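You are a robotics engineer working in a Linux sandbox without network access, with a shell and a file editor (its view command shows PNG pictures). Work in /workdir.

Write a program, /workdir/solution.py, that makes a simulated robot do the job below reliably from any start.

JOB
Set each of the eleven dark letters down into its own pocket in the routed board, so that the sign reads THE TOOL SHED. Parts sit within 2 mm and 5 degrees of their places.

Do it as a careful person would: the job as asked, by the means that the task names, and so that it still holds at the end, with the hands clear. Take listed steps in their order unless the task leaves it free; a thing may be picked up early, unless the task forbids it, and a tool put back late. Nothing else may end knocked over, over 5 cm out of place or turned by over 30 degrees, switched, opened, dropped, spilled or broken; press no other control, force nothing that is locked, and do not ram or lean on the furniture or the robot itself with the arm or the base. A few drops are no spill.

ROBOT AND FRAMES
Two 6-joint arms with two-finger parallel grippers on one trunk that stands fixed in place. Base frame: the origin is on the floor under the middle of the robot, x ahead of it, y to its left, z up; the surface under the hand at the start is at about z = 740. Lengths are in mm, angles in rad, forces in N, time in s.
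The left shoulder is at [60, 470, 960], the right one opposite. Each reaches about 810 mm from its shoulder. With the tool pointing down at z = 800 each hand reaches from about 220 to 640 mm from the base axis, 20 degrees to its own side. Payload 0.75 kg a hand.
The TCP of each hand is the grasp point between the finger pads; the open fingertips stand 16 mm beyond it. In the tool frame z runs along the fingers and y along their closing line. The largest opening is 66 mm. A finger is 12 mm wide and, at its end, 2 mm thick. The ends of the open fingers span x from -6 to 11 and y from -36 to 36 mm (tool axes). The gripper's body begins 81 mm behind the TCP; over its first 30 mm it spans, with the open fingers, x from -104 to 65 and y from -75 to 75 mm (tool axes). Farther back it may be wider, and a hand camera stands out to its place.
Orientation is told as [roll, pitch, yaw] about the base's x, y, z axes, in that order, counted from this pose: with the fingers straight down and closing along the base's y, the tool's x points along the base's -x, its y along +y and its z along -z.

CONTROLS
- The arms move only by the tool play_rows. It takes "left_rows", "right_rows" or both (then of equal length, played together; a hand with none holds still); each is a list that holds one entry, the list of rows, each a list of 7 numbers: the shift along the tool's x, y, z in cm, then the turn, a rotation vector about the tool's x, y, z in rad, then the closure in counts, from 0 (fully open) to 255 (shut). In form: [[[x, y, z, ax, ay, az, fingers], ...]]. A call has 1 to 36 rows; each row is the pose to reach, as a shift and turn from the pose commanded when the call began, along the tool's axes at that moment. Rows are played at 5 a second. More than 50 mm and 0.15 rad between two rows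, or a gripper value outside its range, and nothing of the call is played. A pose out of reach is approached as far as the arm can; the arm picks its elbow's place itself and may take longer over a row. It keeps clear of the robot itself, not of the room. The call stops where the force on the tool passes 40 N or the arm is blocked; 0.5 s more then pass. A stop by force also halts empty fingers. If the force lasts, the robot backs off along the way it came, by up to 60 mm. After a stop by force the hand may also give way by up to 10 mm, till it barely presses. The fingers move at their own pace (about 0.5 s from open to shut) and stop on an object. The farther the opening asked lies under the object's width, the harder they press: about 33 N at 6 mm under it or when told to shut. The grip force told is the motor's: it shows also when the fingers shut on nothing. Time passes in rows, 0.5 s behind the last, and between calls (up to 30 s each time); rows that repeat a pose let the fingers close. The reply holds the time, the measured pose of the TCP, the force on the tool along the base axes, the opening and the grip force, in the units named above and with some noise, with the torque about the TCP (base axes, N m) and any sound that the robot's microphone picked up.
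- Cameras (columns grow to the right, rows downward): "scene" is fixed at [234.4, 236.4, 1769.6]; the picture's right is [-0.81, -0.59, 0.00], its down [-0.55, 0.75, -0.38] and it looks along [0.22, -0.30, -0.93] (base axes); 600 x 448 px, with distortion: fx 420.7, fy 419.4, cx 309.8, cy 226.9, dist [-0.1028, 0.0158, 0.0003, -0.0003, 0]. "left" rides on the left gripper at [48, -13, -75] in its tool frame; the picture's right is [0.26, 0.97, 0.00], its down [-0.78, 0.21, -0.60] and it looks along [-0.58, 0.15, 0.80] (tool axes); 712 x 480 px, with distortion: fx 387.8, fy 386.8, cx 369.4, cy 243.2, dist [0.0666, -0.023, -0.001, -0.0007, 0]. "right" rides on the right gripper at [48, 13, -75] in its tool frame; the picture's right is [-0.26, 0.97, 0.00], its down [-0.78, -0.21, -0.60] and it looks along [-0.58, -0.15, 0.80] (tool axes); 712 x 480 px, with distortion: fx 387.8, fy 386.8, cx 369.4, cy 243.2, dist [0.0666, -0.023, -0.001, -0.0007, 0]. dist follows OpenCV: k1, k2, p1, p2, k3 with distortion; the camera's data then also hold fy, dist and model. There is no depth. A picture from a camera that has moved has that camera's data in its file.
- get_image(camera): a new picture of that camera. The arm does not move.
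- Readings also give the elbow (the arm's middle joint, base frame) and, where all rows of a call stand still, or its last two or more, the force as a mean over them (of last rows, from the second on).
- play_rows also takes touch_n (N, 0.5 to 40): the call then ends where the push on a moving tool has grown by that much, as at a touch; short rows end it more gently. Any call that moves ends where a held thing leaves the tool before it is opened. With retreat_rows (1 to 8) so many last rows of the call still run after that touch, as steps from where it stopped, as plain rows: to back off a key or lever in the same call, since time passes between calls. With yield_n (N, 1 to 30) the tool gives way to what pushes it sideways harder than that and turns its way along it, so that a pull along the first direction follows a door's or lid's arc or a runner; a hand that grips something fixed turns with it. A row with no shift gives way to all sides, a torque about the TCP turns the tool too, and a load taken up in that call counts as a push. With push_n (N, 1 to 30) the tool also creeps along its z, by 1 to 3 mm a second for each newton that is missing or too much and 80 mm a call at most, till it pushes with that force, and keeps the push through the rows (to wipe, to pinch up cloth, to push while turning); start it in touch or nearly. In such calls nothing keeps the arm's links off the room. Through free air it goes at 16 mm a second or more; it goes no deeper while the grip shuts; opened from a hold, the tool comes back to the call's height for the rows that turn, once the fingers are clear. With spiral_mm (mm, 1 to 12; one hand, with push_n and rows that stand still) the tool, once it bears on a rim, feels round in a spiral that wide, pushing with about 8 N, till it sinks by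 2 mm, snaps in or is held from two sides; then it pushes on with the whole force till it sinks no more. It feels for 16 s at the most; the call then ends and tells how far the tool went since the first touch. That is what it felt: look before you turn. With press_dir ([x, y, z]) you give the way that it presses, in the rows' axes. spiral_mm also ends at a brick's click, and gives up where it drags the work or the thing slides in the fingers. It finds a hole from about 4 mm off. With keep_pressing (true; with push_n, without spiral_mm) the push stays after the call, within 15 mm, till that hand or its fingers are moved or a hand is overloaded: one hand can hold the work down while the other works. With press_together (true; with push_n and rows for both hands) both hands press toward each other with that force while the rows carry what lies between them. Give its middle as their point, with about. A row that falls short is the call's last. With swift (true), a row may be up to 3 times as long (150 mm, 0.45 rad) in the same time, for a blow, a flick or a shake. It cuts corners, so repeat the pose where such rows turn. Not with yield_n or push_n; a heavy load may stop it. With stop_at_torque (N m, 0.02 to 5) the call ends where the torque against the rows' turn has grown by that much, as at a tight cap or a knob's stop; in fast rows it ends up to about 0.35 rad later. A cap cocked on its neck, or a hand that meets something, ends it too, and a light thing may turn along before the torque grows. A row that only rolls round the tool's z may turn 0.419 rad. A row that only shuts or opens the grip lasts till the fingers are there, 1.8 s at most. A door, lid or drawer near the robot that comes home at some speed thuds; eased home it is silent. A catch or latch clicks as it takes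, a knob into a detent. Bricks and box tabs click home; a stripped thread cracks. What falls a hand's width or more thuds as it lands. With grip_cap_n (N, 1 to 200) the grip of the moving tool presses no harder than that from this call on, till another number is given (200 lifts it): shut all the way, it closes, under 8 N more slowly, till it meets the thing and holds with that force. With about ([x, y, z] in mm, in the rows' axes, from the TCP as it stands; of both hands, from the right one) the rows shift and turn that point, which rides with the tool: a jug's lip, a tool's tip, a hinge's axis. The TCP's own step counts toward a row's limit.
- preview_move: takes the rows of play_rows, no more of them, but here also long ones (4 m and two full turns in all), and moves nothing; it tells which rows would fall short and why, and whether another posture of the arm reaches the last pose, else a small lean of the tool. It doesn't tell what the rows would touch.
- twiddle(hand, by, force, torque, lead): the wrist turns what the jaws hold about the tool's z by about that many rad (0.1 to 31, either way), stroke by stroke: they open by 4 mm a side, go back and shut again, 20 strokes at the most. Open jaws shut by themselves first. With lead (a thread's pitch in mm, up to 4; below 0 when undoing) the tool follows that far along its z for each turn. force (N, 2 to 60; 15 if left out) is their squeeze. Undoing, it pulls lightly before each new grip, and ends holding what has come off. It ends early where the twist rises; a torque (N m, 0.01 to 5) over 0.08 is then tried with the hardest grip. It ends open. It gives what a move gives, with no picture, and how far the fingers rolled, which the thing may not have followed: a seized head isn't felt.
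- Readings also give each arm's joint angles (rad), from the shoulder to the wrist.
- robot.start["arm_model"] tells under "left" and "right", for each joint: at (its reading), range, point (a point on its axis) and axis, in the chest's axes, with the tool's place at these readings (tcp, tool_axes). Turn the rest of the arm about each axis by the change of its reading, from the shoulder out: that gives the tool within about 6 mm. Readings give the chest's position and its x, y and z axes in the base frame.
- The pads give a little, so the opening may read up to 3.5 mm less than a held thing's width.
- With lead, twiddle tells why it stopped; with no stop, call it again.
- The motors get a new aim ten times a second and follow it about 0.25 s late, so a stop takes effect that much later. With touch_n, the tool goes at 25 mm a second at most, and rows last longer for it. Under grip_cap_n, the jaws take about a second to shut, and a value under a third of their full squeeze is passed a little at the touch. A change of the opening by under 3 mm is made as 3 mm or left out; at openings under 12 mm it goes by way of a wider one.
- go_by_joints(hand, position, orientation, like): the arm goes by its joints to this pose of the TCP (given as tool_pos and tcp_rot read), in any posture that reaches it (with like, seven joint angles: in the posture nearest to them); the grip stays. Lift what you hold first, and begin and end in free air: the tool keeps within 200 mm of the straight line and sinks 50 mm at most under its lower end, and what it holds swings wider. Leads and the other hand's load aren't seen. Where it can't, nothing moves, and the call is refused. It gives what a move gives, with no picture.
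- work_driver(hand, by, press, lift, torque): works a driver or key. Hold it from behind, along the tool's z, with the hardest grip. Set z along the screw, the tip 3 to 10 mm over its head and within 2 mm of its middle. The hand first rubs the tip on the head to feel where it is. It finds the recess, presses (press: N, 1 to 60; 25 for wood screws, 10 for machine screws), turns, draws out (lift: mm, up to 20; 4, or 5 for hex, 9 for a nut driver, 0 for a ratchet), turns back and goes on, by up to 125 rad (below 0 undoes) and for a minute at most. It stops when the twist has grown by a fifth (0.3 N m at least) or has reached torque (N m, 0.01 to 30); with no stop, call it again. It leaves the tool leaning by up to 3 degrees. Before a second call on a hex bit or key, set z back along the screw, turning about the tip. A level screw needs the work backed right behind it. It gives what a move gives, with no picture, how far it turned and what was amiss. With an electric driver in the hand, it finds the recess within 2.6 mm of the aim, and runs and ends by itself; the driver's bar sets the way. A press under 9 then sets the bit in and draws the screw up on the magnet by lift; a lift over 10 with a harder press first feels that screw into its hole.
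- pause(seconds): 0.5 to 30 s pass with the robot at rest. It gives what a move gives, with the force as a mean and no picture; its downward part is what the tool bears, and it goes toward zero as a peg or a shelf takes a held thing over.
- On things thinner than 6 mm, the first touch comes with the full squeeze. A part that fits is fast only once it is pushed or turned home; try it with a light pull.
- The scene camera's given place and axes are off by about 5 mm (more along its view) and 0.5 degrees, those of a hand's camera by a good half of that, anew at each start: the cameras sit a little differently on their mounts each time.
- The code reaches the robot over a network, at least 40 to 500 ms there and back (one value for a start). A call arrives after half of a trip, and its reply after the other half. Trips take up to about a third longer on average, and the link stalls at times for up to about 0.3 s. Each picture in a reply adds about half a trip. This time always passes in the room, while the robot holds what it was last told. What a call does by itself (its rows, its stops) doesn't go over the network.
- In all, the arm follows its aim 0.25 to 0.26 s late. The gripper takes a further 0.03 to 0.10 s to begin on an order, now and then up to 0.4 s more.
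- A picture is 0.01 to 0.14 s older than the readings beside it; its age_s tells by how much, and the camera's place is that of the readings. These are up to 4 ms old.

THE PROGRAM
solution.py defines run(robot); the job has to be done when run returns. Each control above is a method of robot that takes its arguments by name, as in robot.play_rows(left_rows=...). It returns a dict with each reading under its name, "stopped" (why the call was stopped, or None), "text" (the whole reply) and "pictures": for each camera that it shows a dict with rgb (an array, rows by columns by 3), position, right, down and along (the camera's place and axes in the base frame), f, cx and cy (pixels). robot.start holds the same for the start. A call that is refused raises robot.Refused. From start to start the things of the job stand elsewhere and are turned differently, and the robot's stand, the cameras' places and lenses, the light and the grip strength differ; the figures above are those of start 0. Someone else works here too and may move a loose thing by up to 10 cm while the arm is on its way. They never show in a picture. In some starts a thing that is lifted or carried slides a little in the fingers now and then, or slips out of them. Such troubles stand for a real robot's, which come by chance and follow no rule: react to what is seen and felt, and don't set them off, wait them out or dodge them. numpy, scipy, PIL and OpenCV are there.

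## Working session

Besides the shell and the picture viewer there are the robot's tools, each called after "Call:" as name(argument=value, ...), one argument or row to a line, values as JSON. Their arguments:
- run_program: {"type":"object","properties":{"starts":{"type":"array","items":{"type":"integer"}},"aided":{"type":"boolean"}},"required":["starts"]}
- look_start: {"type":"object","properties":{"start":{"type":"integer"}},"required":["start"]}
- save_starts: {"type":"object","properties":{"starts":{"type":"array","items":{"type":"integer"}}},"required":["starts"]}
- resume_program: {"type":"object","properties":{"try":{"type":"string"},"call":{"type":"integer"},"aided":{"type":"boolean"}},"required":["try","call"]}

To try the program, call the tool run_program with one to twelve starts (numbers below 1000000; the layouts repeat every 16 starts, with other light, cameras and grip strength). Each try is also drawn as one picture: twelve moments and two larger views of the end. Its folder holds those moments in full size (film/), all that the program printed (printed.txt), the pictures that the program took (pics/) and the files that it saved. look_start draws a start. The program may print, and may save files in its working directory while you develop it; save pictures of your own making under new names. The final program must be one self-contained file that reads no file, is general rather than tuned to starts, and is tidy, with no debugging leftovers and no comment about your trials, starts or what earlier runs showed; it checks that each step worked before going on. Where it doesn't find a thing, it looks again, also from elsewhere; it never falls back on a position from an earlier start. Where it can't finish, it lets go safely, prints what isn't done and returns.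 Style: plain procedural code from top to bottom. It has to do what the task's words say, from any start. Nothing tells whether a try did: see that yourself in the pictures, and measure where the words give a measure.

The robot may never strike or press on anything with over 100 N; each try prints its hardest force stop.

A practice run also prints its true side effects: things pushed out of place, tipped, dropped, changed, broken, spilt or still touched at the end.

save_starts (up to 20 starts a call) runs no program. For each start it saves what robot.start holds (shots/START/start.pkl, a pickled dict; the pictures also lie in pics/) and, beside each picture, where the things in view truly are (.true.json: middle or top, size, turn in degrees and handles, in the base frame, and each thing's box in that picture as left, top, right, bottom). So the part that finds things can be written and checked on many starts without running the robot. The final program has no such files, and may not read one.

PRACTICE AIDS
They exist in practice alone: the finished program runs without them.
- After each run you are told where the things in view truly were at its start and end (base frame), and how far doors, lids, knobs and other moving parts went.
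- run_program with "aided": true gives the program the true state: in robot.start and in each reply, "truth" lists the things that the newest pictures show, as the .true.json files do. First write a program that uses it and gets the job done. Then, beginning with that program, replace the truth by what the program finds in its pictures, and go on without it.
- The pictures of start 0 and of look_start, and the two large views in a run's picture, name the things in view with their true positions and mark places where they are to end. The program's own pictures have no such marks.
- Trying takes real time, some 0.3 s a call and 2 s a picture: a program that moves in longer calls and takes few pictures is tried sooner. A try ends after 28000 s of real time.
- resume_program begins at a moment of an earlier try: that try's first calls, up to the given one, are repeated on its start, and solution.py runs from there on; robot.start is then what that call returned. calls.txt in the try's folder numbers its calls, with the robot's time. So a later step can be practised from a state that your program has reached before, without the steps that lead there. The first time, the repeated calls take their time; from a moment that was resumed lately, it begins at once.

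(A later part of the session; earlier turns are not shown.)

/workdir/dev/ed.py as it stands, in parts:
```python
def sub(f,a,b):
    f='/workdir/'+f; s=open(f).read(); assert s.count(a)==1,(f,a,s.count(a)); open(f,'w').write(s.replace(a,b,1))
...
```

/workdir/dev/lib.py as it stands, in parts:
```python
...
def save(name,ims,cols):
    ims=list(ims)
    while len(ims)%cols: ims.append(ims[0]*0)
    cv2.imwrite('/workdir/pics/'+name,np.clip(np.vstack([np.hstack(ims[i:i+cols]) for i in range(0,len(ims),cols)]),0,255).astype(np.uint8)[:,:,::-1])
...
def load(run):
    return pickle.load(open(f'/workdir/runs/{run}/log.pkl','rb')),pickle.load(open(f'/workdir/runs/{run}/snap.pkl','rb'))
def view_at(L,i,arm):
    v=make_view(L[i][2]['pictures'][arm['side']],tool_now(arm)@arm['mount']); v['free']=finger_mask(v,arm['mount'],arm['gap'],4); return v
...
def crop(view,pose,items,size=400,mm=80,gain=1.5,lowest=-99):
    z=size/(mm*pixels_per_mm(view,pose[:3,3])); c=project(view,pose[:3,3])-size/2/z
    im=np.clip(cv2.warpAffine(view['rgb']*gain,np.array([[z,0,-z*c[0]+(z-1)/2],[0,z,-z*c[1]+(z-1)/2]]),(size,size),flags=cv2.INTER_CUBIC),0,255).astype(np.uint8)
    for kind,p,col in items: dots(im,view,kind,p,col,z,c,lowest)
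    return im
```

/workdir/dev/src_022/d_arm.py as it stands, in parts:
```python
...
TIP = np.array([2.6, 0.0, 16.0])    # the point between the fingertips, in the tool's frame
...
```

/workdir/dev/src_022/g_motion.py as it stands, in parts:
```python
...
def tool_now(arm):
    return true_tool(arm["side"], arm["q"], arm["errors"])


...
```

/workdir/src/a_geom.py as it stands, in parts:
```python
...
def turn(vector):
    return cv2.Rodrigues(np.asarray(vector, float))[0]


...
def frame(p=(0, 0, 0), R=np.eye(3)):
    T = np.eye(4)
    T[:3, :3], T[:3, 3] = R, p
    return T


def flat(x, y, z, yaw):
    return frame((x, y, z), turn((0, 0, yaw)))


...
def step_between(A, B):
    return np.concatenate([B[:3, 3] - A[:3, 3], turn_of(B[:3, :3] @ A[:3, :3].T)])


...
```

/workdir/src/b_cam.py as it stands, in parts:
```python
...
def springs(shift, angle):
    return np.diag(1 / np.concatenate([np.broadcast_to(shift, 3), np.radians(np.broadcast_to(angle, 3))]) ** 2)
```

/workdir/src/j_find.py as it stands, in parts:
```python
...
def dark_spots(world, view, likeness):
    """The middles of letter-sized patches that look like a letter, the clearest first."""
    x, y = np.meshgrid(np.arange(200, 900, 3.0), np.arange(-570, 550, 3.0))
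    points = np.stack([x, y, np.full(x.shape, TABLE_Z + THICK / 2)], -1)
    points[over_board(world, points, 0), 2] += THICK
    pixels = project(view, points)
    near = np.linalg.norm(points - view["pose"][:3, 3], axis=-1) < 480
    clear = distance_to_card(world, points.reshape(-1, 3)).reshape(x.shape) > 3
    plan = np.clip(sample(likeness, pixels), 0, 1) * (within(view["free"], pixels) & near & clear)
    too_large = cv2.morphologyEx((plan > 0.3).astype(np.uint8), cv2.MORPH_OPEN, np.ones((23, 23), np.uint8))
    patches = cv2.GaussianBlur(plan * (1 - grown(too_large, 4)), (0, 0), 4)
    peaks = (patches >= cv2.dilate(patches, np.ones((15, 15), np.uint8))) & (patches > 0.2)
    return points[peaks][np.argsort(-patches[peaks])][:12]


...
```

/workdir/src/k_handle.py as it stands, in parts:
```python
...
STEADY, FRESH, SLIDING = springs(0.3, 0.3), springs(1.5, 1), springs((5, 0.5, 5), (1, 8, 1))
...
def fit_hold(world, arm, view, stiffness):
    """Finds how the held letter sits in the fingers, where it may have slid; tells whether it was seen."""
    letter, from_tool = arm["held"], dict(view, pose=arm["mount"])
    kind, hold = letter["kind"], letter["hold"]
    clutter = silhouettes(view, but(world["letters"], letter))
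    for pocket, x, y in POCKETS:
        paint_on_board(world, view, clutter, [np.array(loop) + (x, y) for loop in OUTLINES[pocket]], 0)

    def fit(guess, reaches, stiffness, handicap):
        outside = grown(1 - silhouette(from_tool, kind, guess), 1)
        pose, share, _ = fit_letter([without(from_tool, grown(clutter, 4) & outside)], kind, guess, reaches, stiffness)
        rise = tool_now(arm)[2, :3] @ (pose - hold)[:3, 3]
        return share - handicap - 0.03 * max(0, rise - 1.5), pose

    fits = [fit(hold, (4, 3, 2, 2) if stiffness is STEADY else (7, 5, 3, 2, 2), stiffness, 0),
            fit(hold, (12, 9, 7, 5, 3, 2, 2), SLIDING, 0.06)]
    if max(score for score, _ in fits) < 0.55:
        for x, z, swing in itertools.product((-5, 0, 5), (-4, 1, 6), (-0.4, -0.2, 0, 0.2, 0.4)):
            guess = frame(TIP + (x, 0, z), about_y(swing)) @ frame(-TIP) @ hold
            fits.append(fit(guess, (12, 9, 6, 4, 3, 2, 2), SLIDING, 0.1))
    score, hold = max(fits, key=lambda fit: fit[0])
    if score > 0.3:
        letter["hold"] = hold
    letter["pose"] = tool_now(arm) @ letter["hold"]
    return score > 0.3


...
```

```bash
cd /workdir && cat dev/trace.py dev/build.sh; cat dev/x8a.py
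```

```text
# ======== development tracing
import pickle, time, traceback, copy
np.set_printoptions(precision=2,suppress=True,linewidth=200)
G=globals(); R=[None]; SNAP=[]
class Logged:
    def __init__(s,robot):
        s.r=robot; s.start=robot.start; s.Refused=robot.Refused; s.log=[('start',{},robot.start)]; s.truth=robot.start.get('truth',[]); s.last=robot.start
    def __getattr__(s,name):
        def call(**kw):
            try: r=getattr(s.r,name)(**kw)
            except s.Refused as e:
                s.log.append((name,kw,{'refused':str(e)})); print('REFUSED',name,e); raise
            s.log.append((name,kw,r))
            if 'truth' in r: s.truth=r['truth']
            if 't' in r: s.last=r
            if r.get('stopped'): P('STOPPED',name,r['stopped'])
            for l in r.get('text','').split('\n'):
                if 'sound' in l.lower() or 'thud' in l: P('SOUND',l[:150])
            return r
        return call
def P(*a): print('[%d %.0fs]'%(len(R[0].log)-1,R[0].last['t']),*a,flush=True)
def sp(T): return '(%.1f %.1f %.1f y%.0f t%.1f)'%(*T[:3,3],np.degrees(yaw_of(T)),np.degrees(tilt_of(T)))
def sd(A,B):
    d=step_between(A,B); return '%s %s'%(d[:3],np.degrees(d[3:]))
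def tr(world,pose):
    T=[t for t in R[0].truth if 'letter' in t['name']]
    if not T: return ''
    p=(flat(495,0,758,-np.pi/2)@inverse(world['board'])@pose)[:3,3]
    t=min(T,key=lambda t:np.linalg.norm(np.array(t['centre'])-p))
    return 'TRUE %s d%s y%s t%s'%(t['name'][0],np.round(np.array(t['centre'])-p,1),t['yaw'],t['tilt'])
def snap(tag,world,arm):
    SNAP.append((tag,len(R[0].log)-1,copy.deepcopy(({k:v for k,v in world.items()},{k:v for k,v in arm.items() if k not in('viewpoints','sightings')}))))
def wrap(name):
    def deco(fn):
        inner=G[name]; G[name]=lambda *a,**k: fn(inner,*a,**k)
    return deco
@wrap('find_board_and_card')
def _(f,robot,world,arms):
    r=f(robot,world,arms); P('board',r and (sp(world['board']),sp(world['card']))); return r
@wrap('calibrate')
def _(f,robot,world,arm):
    r=f(robot,world,arm); P('calibrated',arm['side'],r,len(arm['sightings']),arm['errors'][:6],arm['errors'][6:9]); return r
@wrap('plan_viewpoints')
def _(f,robot,world,arm):
    t=time.process_time(); f(robot,world,arm); P('viewpoints',len(arm['viewpoints']),'%.1fs'%(time.process_time()-t))
@wrap('observe')
def _(f,world,arm,view):
    snap('observe',world,arm); old={id(l):(l,l['kind'],l['pose']) for l in world['letters']}; t=time.process_time(); r=f(world,arm,view); o=[]
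    for l in world['letters']:
        if id(l) not in old: o.append('+%s%s s%.1f %s'%(l['kind'],sp(l['pose']),l['scale'],tr(world,l['pose'])))
        else:
            _,k,p=old.pop(id(l))
            if k!=l['kind']: o.append('KIND %s>%s'%(k,l['kind']))
            elif np.linalg.norm(p[:3,3]-l['pose'][:3,3])>3: o.append('shift %s %s'%(k,l['pose'][:3,3]-p[:3,3]))
    o+=['GONE %s%s'%(k,sp(p)) for _,k,p in old.values()]
    P('  observe',arm['side'],sp(tool_now(arm)),'%.1fs'%(time.process_time()-t),'; '.join(o),'puzzles',[p[:2].astype(int).tolist() for p in r]); return r
@wrap('plan_move')
def _(f,world,arms,pocket):
    t=time.process_time(); m=f(world,arms,pocket)
    if m is None: snap('noplan',world,arms[0]); snap('noplan',world,arms[1])
    P('== pocket',pocket,POCKETS[pocket][0],m and (m['letter']['kind'],m['arm']['side'],sp(m['letter']['pose']),m['grip']['name'][1:],m['grip']['width'],'lean %.0f'%np.degrees(np.arccos(-m['grip']['tool'][2,2])),'cost %.1f'%m['cost'],'direct' if m['pocket'] is not None else 'STAGE '+sp(m['goal'])),'%.1fs'%(time.process_time()-t)); return m
@wrap('identify_fallen')
def _(f,sights,kind,floor):
    r=f(sights,kind,floor); EX.append('%s%d:%.2f'%(kind,len(sights),r[0])); return r
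EX=[]
@wrap('examine')
def _(f,robot,world,arms,spot,kinds):
    n=len(world['letters']); EX.clear(); f(robot,world,arms,spot,kinds); l=world['letters'][-1]
    P('  EXAMINE',spot[:2].astype(int),EX,'nothing' if len(world['letters'])==n else (l['kind'],sp(l['pose']),l['pocket'],tr(world,l['pose'])))
@wrap('pinched')
def _(f,tool,pose,grip):
    P('  pinch off',sd(pose@grip['tool'],tool)); return f(tool,pose,grip)
@wrap('pick_up')
def _(f,robot,world,move):
    r=f(robot,world,move); P('  picked' if r else '  PICK FAILED','gap',move['arm']['gap'],'grip',robot.last.get(move['arm']['side']+'_grasp_force')); return r
FITS=[]
@wrap('fit_letter')
def _(f,*a,**k):
    r=f(*a,**k); FITS.append(r); return r
@wrap('fit_hold')
def _(f,world,arm,view,stiff):
    snap('hold',world,arm); FITS.clear(); h=arm['held']['hold']; r=f(world,arm,view,stiff)
    P('  hold' if r else '  HOLD UNSEEN',['%.2f/%d'%x[1:] for x in FITS[:2]],'MULTI %.2f'%max(x[1] for x in FITS[2:]) if len(FITS)>2 else '',sd(h,arm['held']['hold']),tr(world,view['pose']@inverse(arm['mount'])@arm['held']['hold'])); return r
@wrap('look_over_board')
def _(f,robot,world,arm):
    before=tool_now(arm); v,d=f(robot,world,arm)
    if d is None: P('  BOARD UNSEEN')
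    elif np.linalg.norm(step_between(before,d@tool_now(arm))[:3])>1.5: P('  drift',sd(before,d@tool_now(arm)))
    return v,d
@wrap('feel_for_pocket')
def _(f,robot,world,arm,seat,drift):
    n=len(robot.log); hold=arm['held']['hold']; r=f(robot,world,arm,seat,drift); s=arm['side']; o=[]
    for _,_,rep in robot.log[n:]:
        d=step_between(seat,drift@true_tool(s,joints_of(s,read_tool(rep,s)),arm['errors'])@hold); o.append('%.1f,%.1f,%.1f'%tuple(d[:3]))
    P('  sank' if r else '  NO SINK',len(o),' '.join(o),'rot',np.degrees(d[3:])); return r
@wrap('seat_share')
def _(f,world,view,letter):
    r=f(world,view,letter); seat=letter['pose']
    if r is not None and (r<0.65 or not INSP) or (r is None and not INSP): P('  sits' if r and r>0.55 else '  SITS?',letter['kind'],r and '%.2f'%r,'slant %.0f'%np.degrees(slant_of(view['pose'],letter)),tr(world,seat))
    return r
INSP=[]
@wrap('inspect')
def _(f,robot,world,arms,letters):
    INSP.append(1); n=len(world['letters']); P('== inspect',len(letters)); f(robot,world,arms,letters); INSP.pop(); P('  inspected, lost',n-len(world['letters']))
@wrap('go_by_joints')
def _(f,robot,arm,aim):
    if 'bias' in arm: P('  RESYNC',arm['side'],arm['bias']*1000)
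    f(robot,arm,aim)
@wrap('set_down')
def _(f,robot,world,arm,wish):
    l=arm['held']; f(robot,world,arm,wish); P('  set down',l['kind'],sp(l['pose']))
@wrap('holding')
def _(f,world,arm):
    l=arm['held']; r=f(world,arm)
    if l and not r: P('  DROPPED',l['kind'],sp(tool_now(arm)))
    return r
_run=run
def run(robot):
    R[0]=Logged(robot)
    try: _run(R[0])
    finally:
        P('end cpu %.0f'%time.process_time()); print('\n'*3000); pickle.dump(R[0].log,open('log.pkl','wb')); pickle.dump(SNAP,open('snap.pkl','wb'))
#!/bin/bash
# build.sh [extra files]: concatenates the sources into solution.py
cd /workdir
cat src/[a-z]_*.py "$@" > solution.py
python3 -m py_compile solution.py && wc -l solution.py

DR={'n':0,'armed':False,'rng':None,'done':set()}
_follow=follow; _sip=set_into_pocket
def set_into_pocket(robot,world,arms,move):
    if DR['rng'] is None: DR['rng']=np.random.default_rng(int(abs(robot.start['left_tool_pos'][0]*100+robot.start['pictures']['scene']['position'][0]*10)))
    DR['armed']=move['pocket'] not in DR['done'] and DR['rng'].random()<DROP_P and DR['n']<DROP_N
    DR['done'].add(move['pocket'])
    _sip(robot,world,arms,move); DR['armed']=False
def follow(robot,arm,path):
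    if DR['armed'] and arm['held'] and len(path)>4:
        DR['armed']=False; DR['n']+=1
        k=max(1,int(len(path)*DR['rng'].uniform(*DROP_AT))); _follow(robot,arm,path[:k])
        kind=arm['held']['kind']; at=tool_now(arm)@arm['held']['hold']
        set_gap(robot,arm,arm['gap']+7); robot.pause(seconds=0.5); set_gap(robot,arm,0)
        robot.get_image(camera='scene')
        t=min((t for t in robot.truth if t['name'].startswith(kind.lower()+'-shaped')),key=lambda t:np.linalg.norm(np.array(t['centre'])-at[:3,3]),default=None)
        P('TESTDROP',kind,sp(at),t and (t['centre'],t['yaw'],t['tilt']),'gap',arm['gap'])
        arm.update(aim=arm['q']) if False else None
        return 'dropped'
    return _follow(robot,arm,path)
DROP_P,DROP_N,DROP_AT=0.85,11,(0.35,0.72)
```

```bash
cd /workdir && cat dev/lib.py; cat dev/v2.py | head -50
```

```text
import glob,pickle,sys,time
for _f in sorted(glob.glob('/workdir/src/[a-z]_*.py')): exec(compile(open(_f).read(),_f,'exec'))
np.set_printoptions(precision=2,suppress=True,linewidth=220)
def shots(run):
    L=pickle.load(open(f'/workdir/runs/{run}/log.pkl','rb')); out=[]; st={}
    for t,r,kw in L:
        if t=='snap':
            out.append(dict(h=kw['h'],kind=kw.get('kind'),pic=r['pictures'][kw['h']],r=dict(st),truth=r.get('truth'),kw=kw))
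        else: st.update({k:v for k,v in r.items() if k!='pictures'})
    return out,L[0][1]
RUNS=[f'005_start{i}' for i in (1,4,6,9,11,13)]
TRUE_BOARD=flat(495,0,758,-np.pi/2)
def save(name,ims,cols):
    ims=list(ims)
    while len(ims)%cols: ims.append(ims[0]*0)
    cv2.imwrite('/workdir/pics/'+name,np.clip(np.vstack([np.hstack(ims[i:i+cols]) for i in range(0,len(ims),cols)]),0,255).astype(np.uint8)[:,:,::-1])
def plot(series,w=300,h=260,title=''):
    im=np.full((h,w,3),255,np.uint8); X=np.concatenate([np.asarray(s[0],float) for s in series]); Y=np.concatenate([np.asarray(s[1],float) for s in series])
    x0,x1,y0,y1=X.min(),X.max()+1e-9,Y.min(),Y.max()+1e-9
    for (x,y),c in zip(series,[(200,0,0),(0,0,200),(0,140,0),(150,100,0),(150,0,150),(0,140,140)]*9):
        P=np.column_stack([35+(np.asarray(x)-x0)/(x1-x0)*(w-45),h-20-(np.asarray(y)-y0)/(y1-y0)*(h-40)]).astype(np.int32)
        cv2.polylines(im,[P],False,c,1,cv2.LINE_AA)
        for p in P: cv2.circle(im,tuple(map(int,p)),1,c,-1)
    for t,p in (('%.1f'%y1,(0,22)),('%.1f'%y0,(0,h-20)),('%.1f'%x0,(30,h-4)),('%.1f'%x1,(w-45,h-4)),(title,(w//2-30,12))): cv2.putText(im,t,p,0,0.4,(0,0,0),1,cv2.LINE_AA)
    return im
def load(run):
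    return pickle.load(open(f'/workdir/runs/{run}/log.pkl','rb')),pickle.load(open(f'/workdir/runs/{run}/snap.pkl','rb'))
def view_at(L,i,arm):
    v=make_view(L[i][2]['pictures'][arm['side']],tool_now(arm)@arm['mount']); v['free']=finger_mask(v,arm['mount'],arm['gap'],4); return v
def dots(im,view,kind,pose,col,z=1,c=(0,0),lowest=-99):
    P=visible_edges(view,kind,pose)[0]; P=P[P[:,2]>lowest]
    for p in (project(view,carry(pose,P))-c)*z+(z-1)/2: cv2.circle(im,(int(p[0]*4),int(p[1]*4)),4,col,-1,cv2.LINE_AA,2)
def crop(view,pose,items,size=400,mm=80,gain=1.5,lowest=-99):
    z=size/(mm*pixels_per_mm(view,pose[:3,3])); c=project(view,pose[:3,3])-size/2/z
    im=np.clip(cv2.warpAffine(view['rgb']*gain,np.array([[z,0,-z*c[0]+(z-1)/2],[0,z,-z*c[1]+(z-1)/2]]),(size,size),flags=cv2.INTER_CUBIC),0,255).astype(np.uint8)
    for kind,p,col in items: dots(im,view,kind,p,col,z,c,lowest)
    return im
import re,sys,glob,numpy as np
for d in sorted(sum([glob.glob('runs/%s*'%a) for a in sys.argv[1:]],[])):
    o=[];prev=''
    for l in open(d+'/printed.txt'):
        m=re.search(r'\[(\d+) \d+s\]\s+hold .*\[([^\]]*)\] \[([^\]]*)\] TRUE (\w)',l)
        if m:
            a=np.array(m[2].split(),float); b=np.array(m[3].split(),float)
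            if np.linalg.norm(a)>2.8 or np.abs(b).max()>3.5: o.append('%s%s:%s(%.1f,%.1f|%.0f)'%('P' if 'picked' in prev else 'N' if 'SINK' in prev else '',m[1],m[4],a[0],a[2],b[1]))
        if l.strip(): prev=l
    print(d[5:],' '.join(o))
```

```bash
cd /workdir && cat > dev/w1.py <<'EOF'
exec(open('/workdir/dev/lib.py').read())
L,S=load('024_start31'); ims=[]
for tag,i,(world,arm) in S:
    if i in (343,348) and tag in('hold',) or (i==343 and tag=='observe') or (i==348 and tag=='observe'):
        v=view_at(L,i,arm); l=arm['held'] or [l for l in world['letters'] if l['kind']=='L'][0]
        p=tool_now(arm)@l['hold'] if arm['held'] else l['pose']
        print(tag,i,p)
        ims.append(crop(v,p,[('L',p,(0,255,0))],450,110))
save('w1.png',ims,3)
EOF
python3 dev/w1.py
```

```text
observe 343 [[ -0.14   0.99   0.02 412.99]
 [ -0.01   0.02  -1.   -69.78]
 [ -0.99  -0.14   0.01 753.67]
 [  0.     0.     0.     1.  ]]
hold 348 [[  -0.01   -1.     -0.    459.79]
 [   1.     -0.01    0.   -278.3 ]
 [  -0.     -0.      1.    777.83]
 [   0.      0.      0.      1.  ]]
observe 348 [[  -0.1    -0.98   -0.15  459.17]
 [   0.88   -0.16    0.45 -279.69]
 [  -0.47   -0.09    0.88  773.96]
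 [   0.      0.      0.      1.  ]]
```

View /workdir/pics/w1.png

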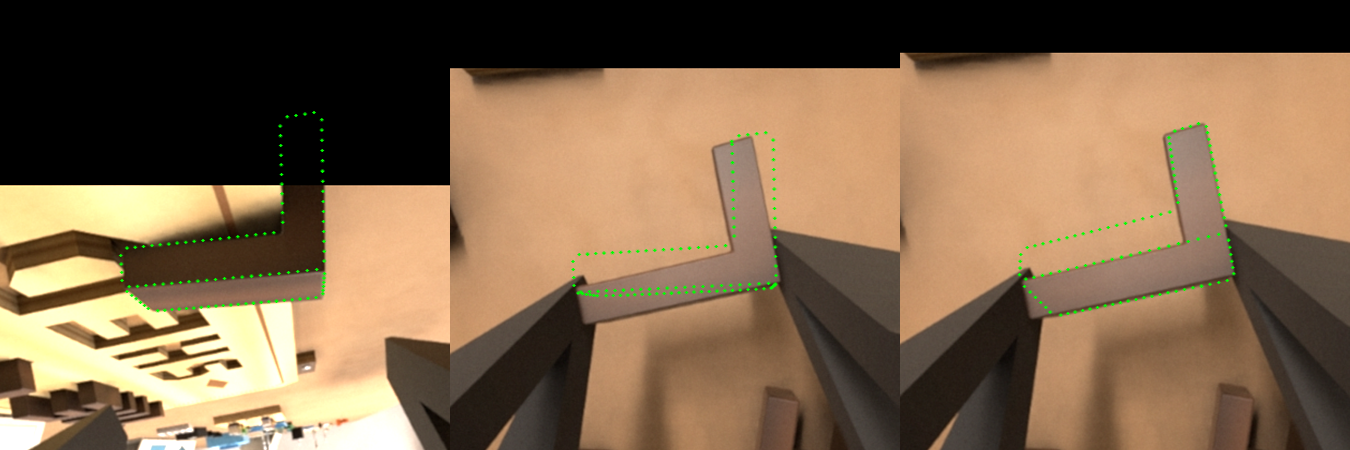

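```bash
cd /workdir && cat dev/ed.py && python3 - <<'EOF'
exec(open('dev/ed.py').read())
import re
p='src/k_handle.py'; s=open(p).read()
old="""            fits.append(fit(guess, (12, 9, 6, 4, 3, 2, 2), SLIDING, 0.1))
"""
new=old+"""        for twist in (-0.17, 0, 0.17):
            fits.append(fit(hold @ flat(0, 0, 0, twist), (12, 9, 6, 4, 3, 2, 2), springs(3, 4), 0.1))
"""
assert s.count(old)==1; open(p,'w').write(s.replace(old,new))
p='src/j_find.py'; s=open(p).read()
old="np.arange(-570, 550, 3.0)"; assert s.count(old)==1
open(p,'w').write(s.replace(old,"np.arange(-570, 515, 3.0)"))
EOF
cat > dev/w1.py <<'EOF'
exec(open('/workdir/dev/lib.py').read())
L,S=load('024_start31'); ims=[]
for tag,i,(world,arm) in S:
    if i==348 and tag=='hold':
        v=view_at(L,i,arm); l=arm['held']; h=l['hold']
        print(fit_hold(world,arm,v,FRESH)); p=tool_now(arm)@l['hold']; print(p, np.degrees(step_between(h,l['hold'])[3:]))
        ims.append(crop(v,p,[('L',p,(0,255,0))],450,110))
save('w1.png',ims,1)
EOF
python3 dev/w1.py; ls runs/024_start42/film; python3 -c "
import cv2,glob,numpy as np
ims=[cv2.imread(sorted(glob.glob('runs/024_start%d/film/*'%s))[k]) for s in (42,44) for k in (-2,-1)]
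print([i.shape for i in ims])
ims=[cv2.resize(i,(800,600)) for i in ims]
cv2.imwrite('pics/w2.png',np.vstack([np.hstack(ims[:2]),np.hstack(ims[2:])]))"
```

```text
def sub(f,a,b):
    f='/workdir/'+f; s=open(f).read(); assert s.count(a)==1,(f,a,s.count(a)); open(f,'w').write(s.replace(a,b,1))
def between(f,a,b,new):
    f='/workdir/'+f; s=open(f).read(); i=s.index(a); j=s.index(b,i) if b else len(s); open(f,'w').write(s[:i]+new+s[j:])
True
[[  -0.1    -0.98   -0.15  459.17]
 [   0.88   -0.16    0.45 -279.69]
 [  -0.47   -0.09    0.88  773.96]
 [   0.      0.      0.      1.  ]] [  2.86 -28.4   -7.42]
00_0s.png
01_56s.png
02_112s.png
03_183s.png
04_279s.png
05_415s.png
06_669s.png
07_821s.png
08_972s.png
09_1168s.png
10_1443s.png
11_1746s.png
[(400, 640, 3), (400, 640, 3), (400, 640, 3), (400, 640, 3)]
```

View /workdir/pics/w2.png

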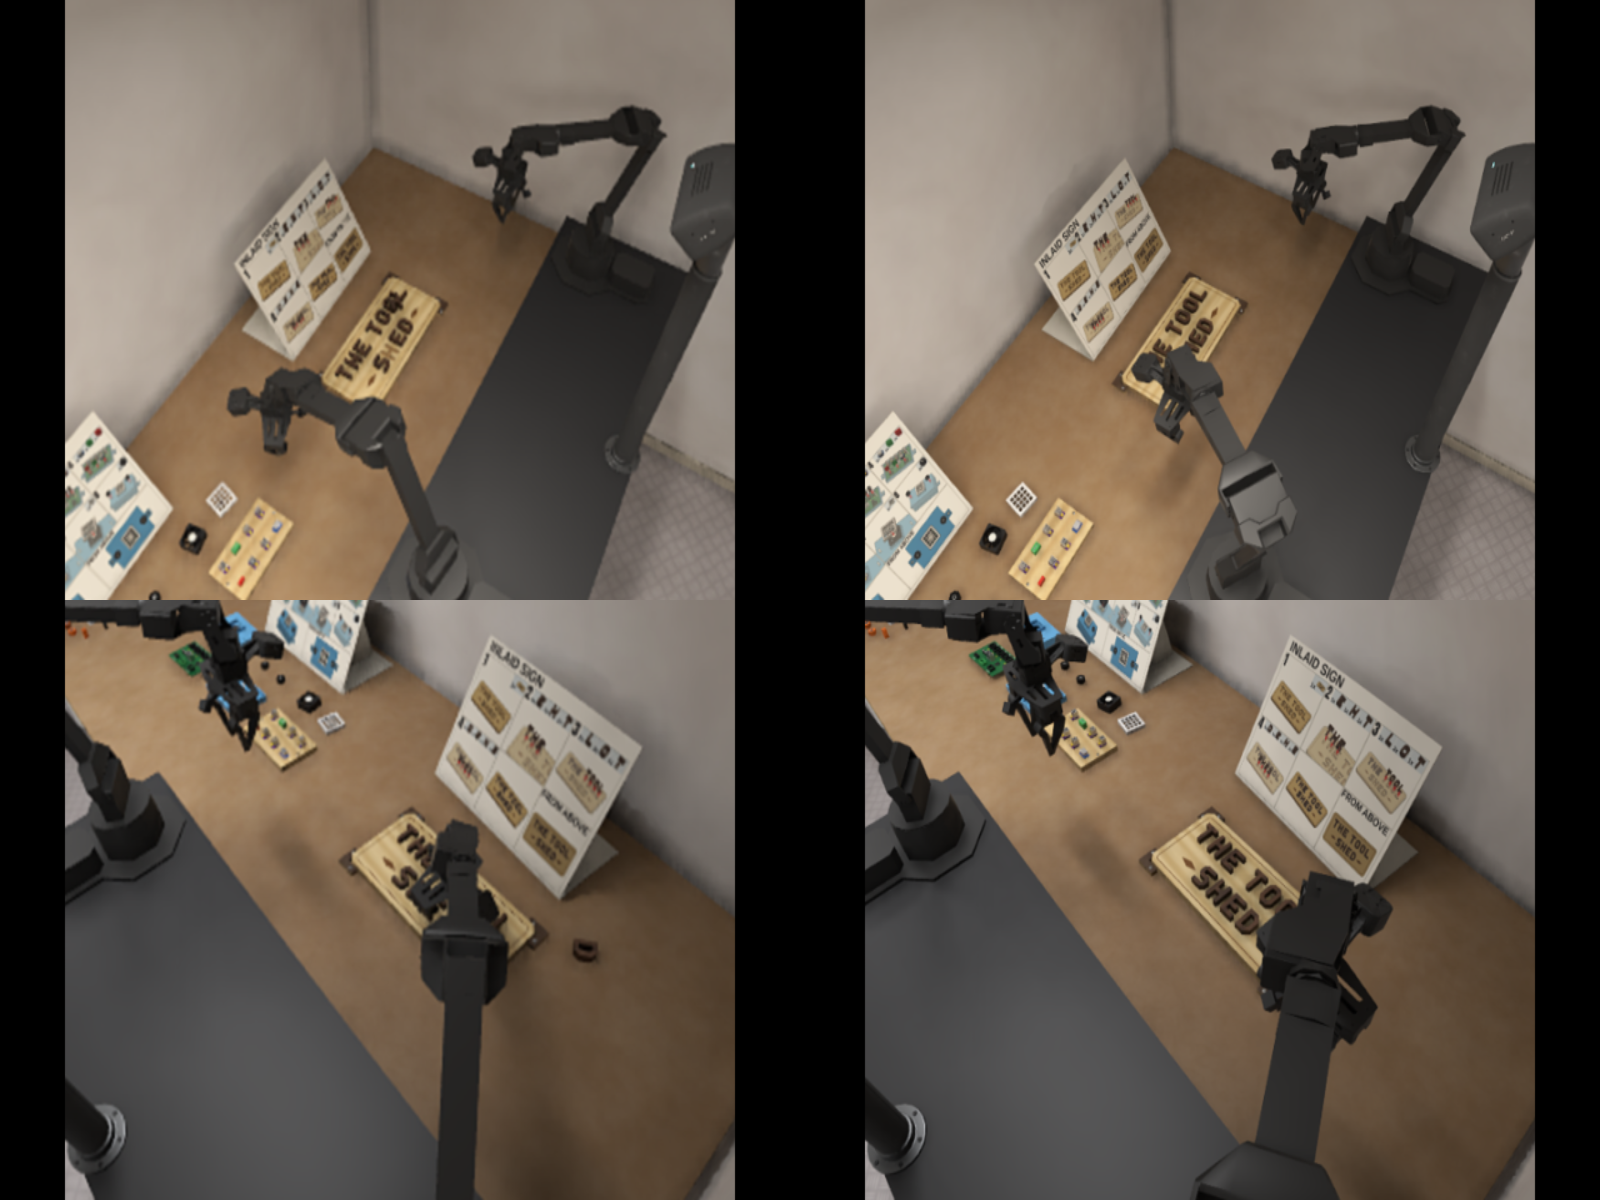

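```bash
cd /workdir && cat > dev/w1.py <<'EOF'
exec(open('/workdir/dev/lib.py').read())
L,S=load('024_start31'); ims=[]; F=[]
_f=fit_letter
def fit_letter(*a,**k):
    r=_f(*a,**k); F.append(r); return r
for tag,i,(world,arm) in S:
    if i==348 and tag=='hold':
        v=view_at(L,i,arm); l=arm['held']; h=l['hold']
        print(fit_hold(world,arm,v,FRESH))
        for p,s,n in F[-3:]+sorted(F,key=lambda f:-f[1])[:3]:
            d=step_between(h,p); print('%.2f'%s,n,d[:3],np.degrees(d[3:]))
            p=tool_now(arm)@p
            ims.append(crop(v,p,[('L',p,(0,255,0))],450,80))
save('w1.png',ims,3)
EOF
python3 dev/w1.py
```

```text
True
0.13 116 [ 2.41 -2.19 -2.88] [-7.01  0.41  6.66]
0.78 94 [ 1.79 -2.49 -9.78] [ 5.15  2.92 -8.31]
0.78 94 [ 1.81 -2.49 -9.81] [ 5.16  2.93 -8.32]
0.78 94 [ 1.81 -2.49 -9.81] [ 5.16  2.93 -8.32]
0.78 94 [ 1.79 -2.49 -9.78] [ 5.15  2.92 -8.31]
0.63 91 [-3.28 -0.86  2.4 ] [  2.86 -28.4   -7.42]
```

View /workdir/pics/w1.png

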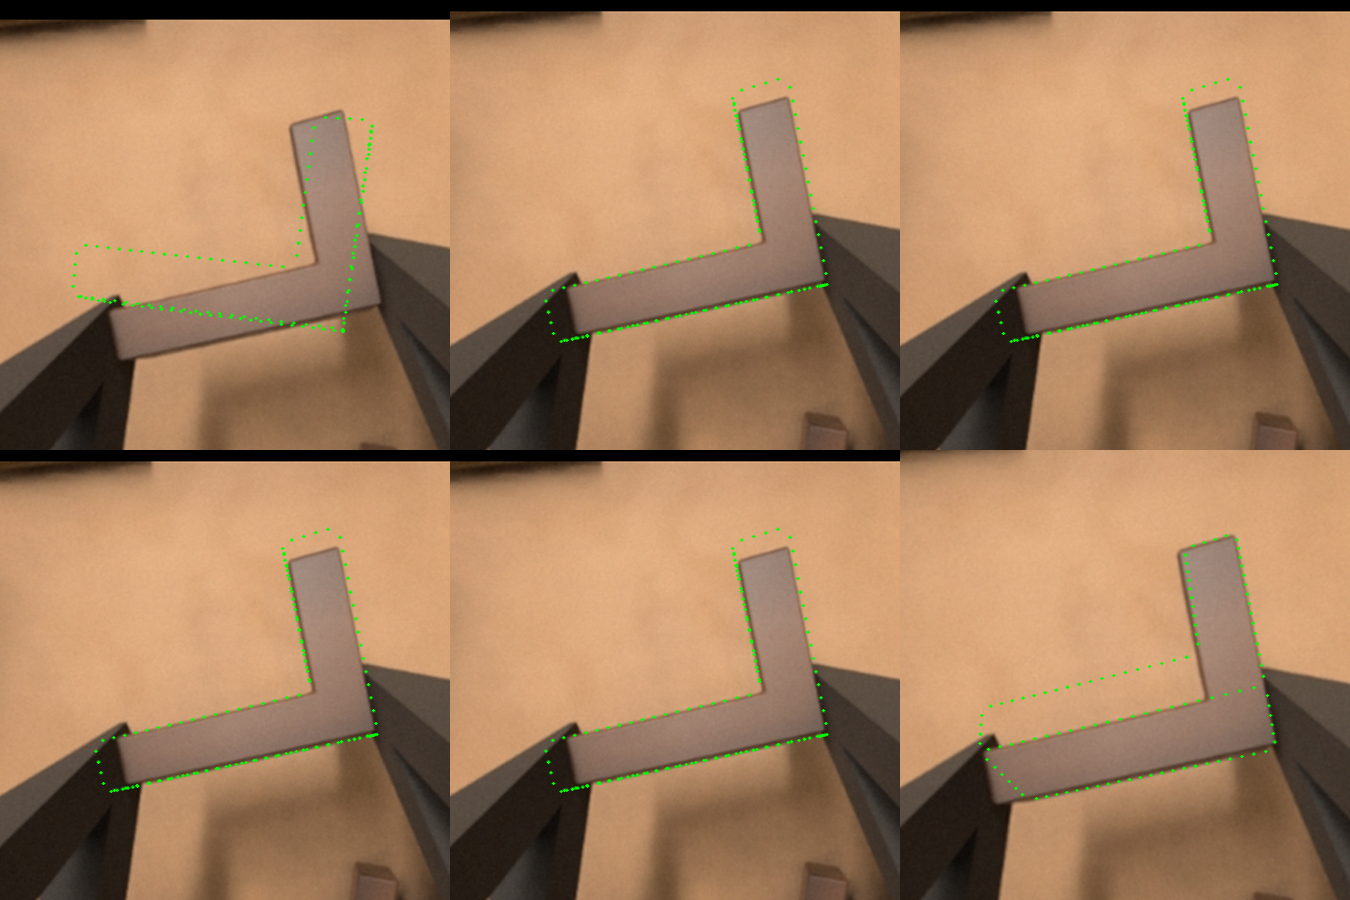

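```bash
cd /workdir && python3 - <<'EOF'
exec(open('dev/ed.py').read())
sub('src/k_handle.py',"""        for twist in (-0.17, 0, 0.17):
            fits.append(fit(hold @ flat(0, 0, 0, twist), (12, 9, 6, 4, 3, 2, 2), springs(3, 4), 0.1))
""","""        for x, twist in itertools.product((-2, 0, 2), (-0.17, 0.17)):
            guess = frame(TIP + (x, 0, 0), turn(twist * hold[:3, 2])) @ frame(-TIP) @ hold
            fits.append(fit(guess, (9, 6, 4, 3, 2, 2), FRESH, 0.1))
""")
EOF
sed -i 's/F\[-3:\]+sorted(F,key=lambda f:-f\[1\])\[:3\]/F[-6:]/' dev/w1.py; python3 dev/w1.py
```

```text
True
0.06 94 [-2.96  2.65 -0.72] [-5.66 -0.02  8.03]
0.87 98 [-2.85 -2.41 -1.78] [ 5.43  0.03 -8.06]
0.08 94 [-0.81  2.78 -0.3 ] [-5.68  0.09  8.05]
0.87 98 [-2.83 -2.41 -1.82] [ 5.43  0.04 -8.05]
0.08 99 [ 2.54 -0.54 -0.4 ] [-5.8  -0.01  7.55]
0.23 101 [ 3.99 -2.37 -2.45] [ 5.61 -0.06 -7.94]
```

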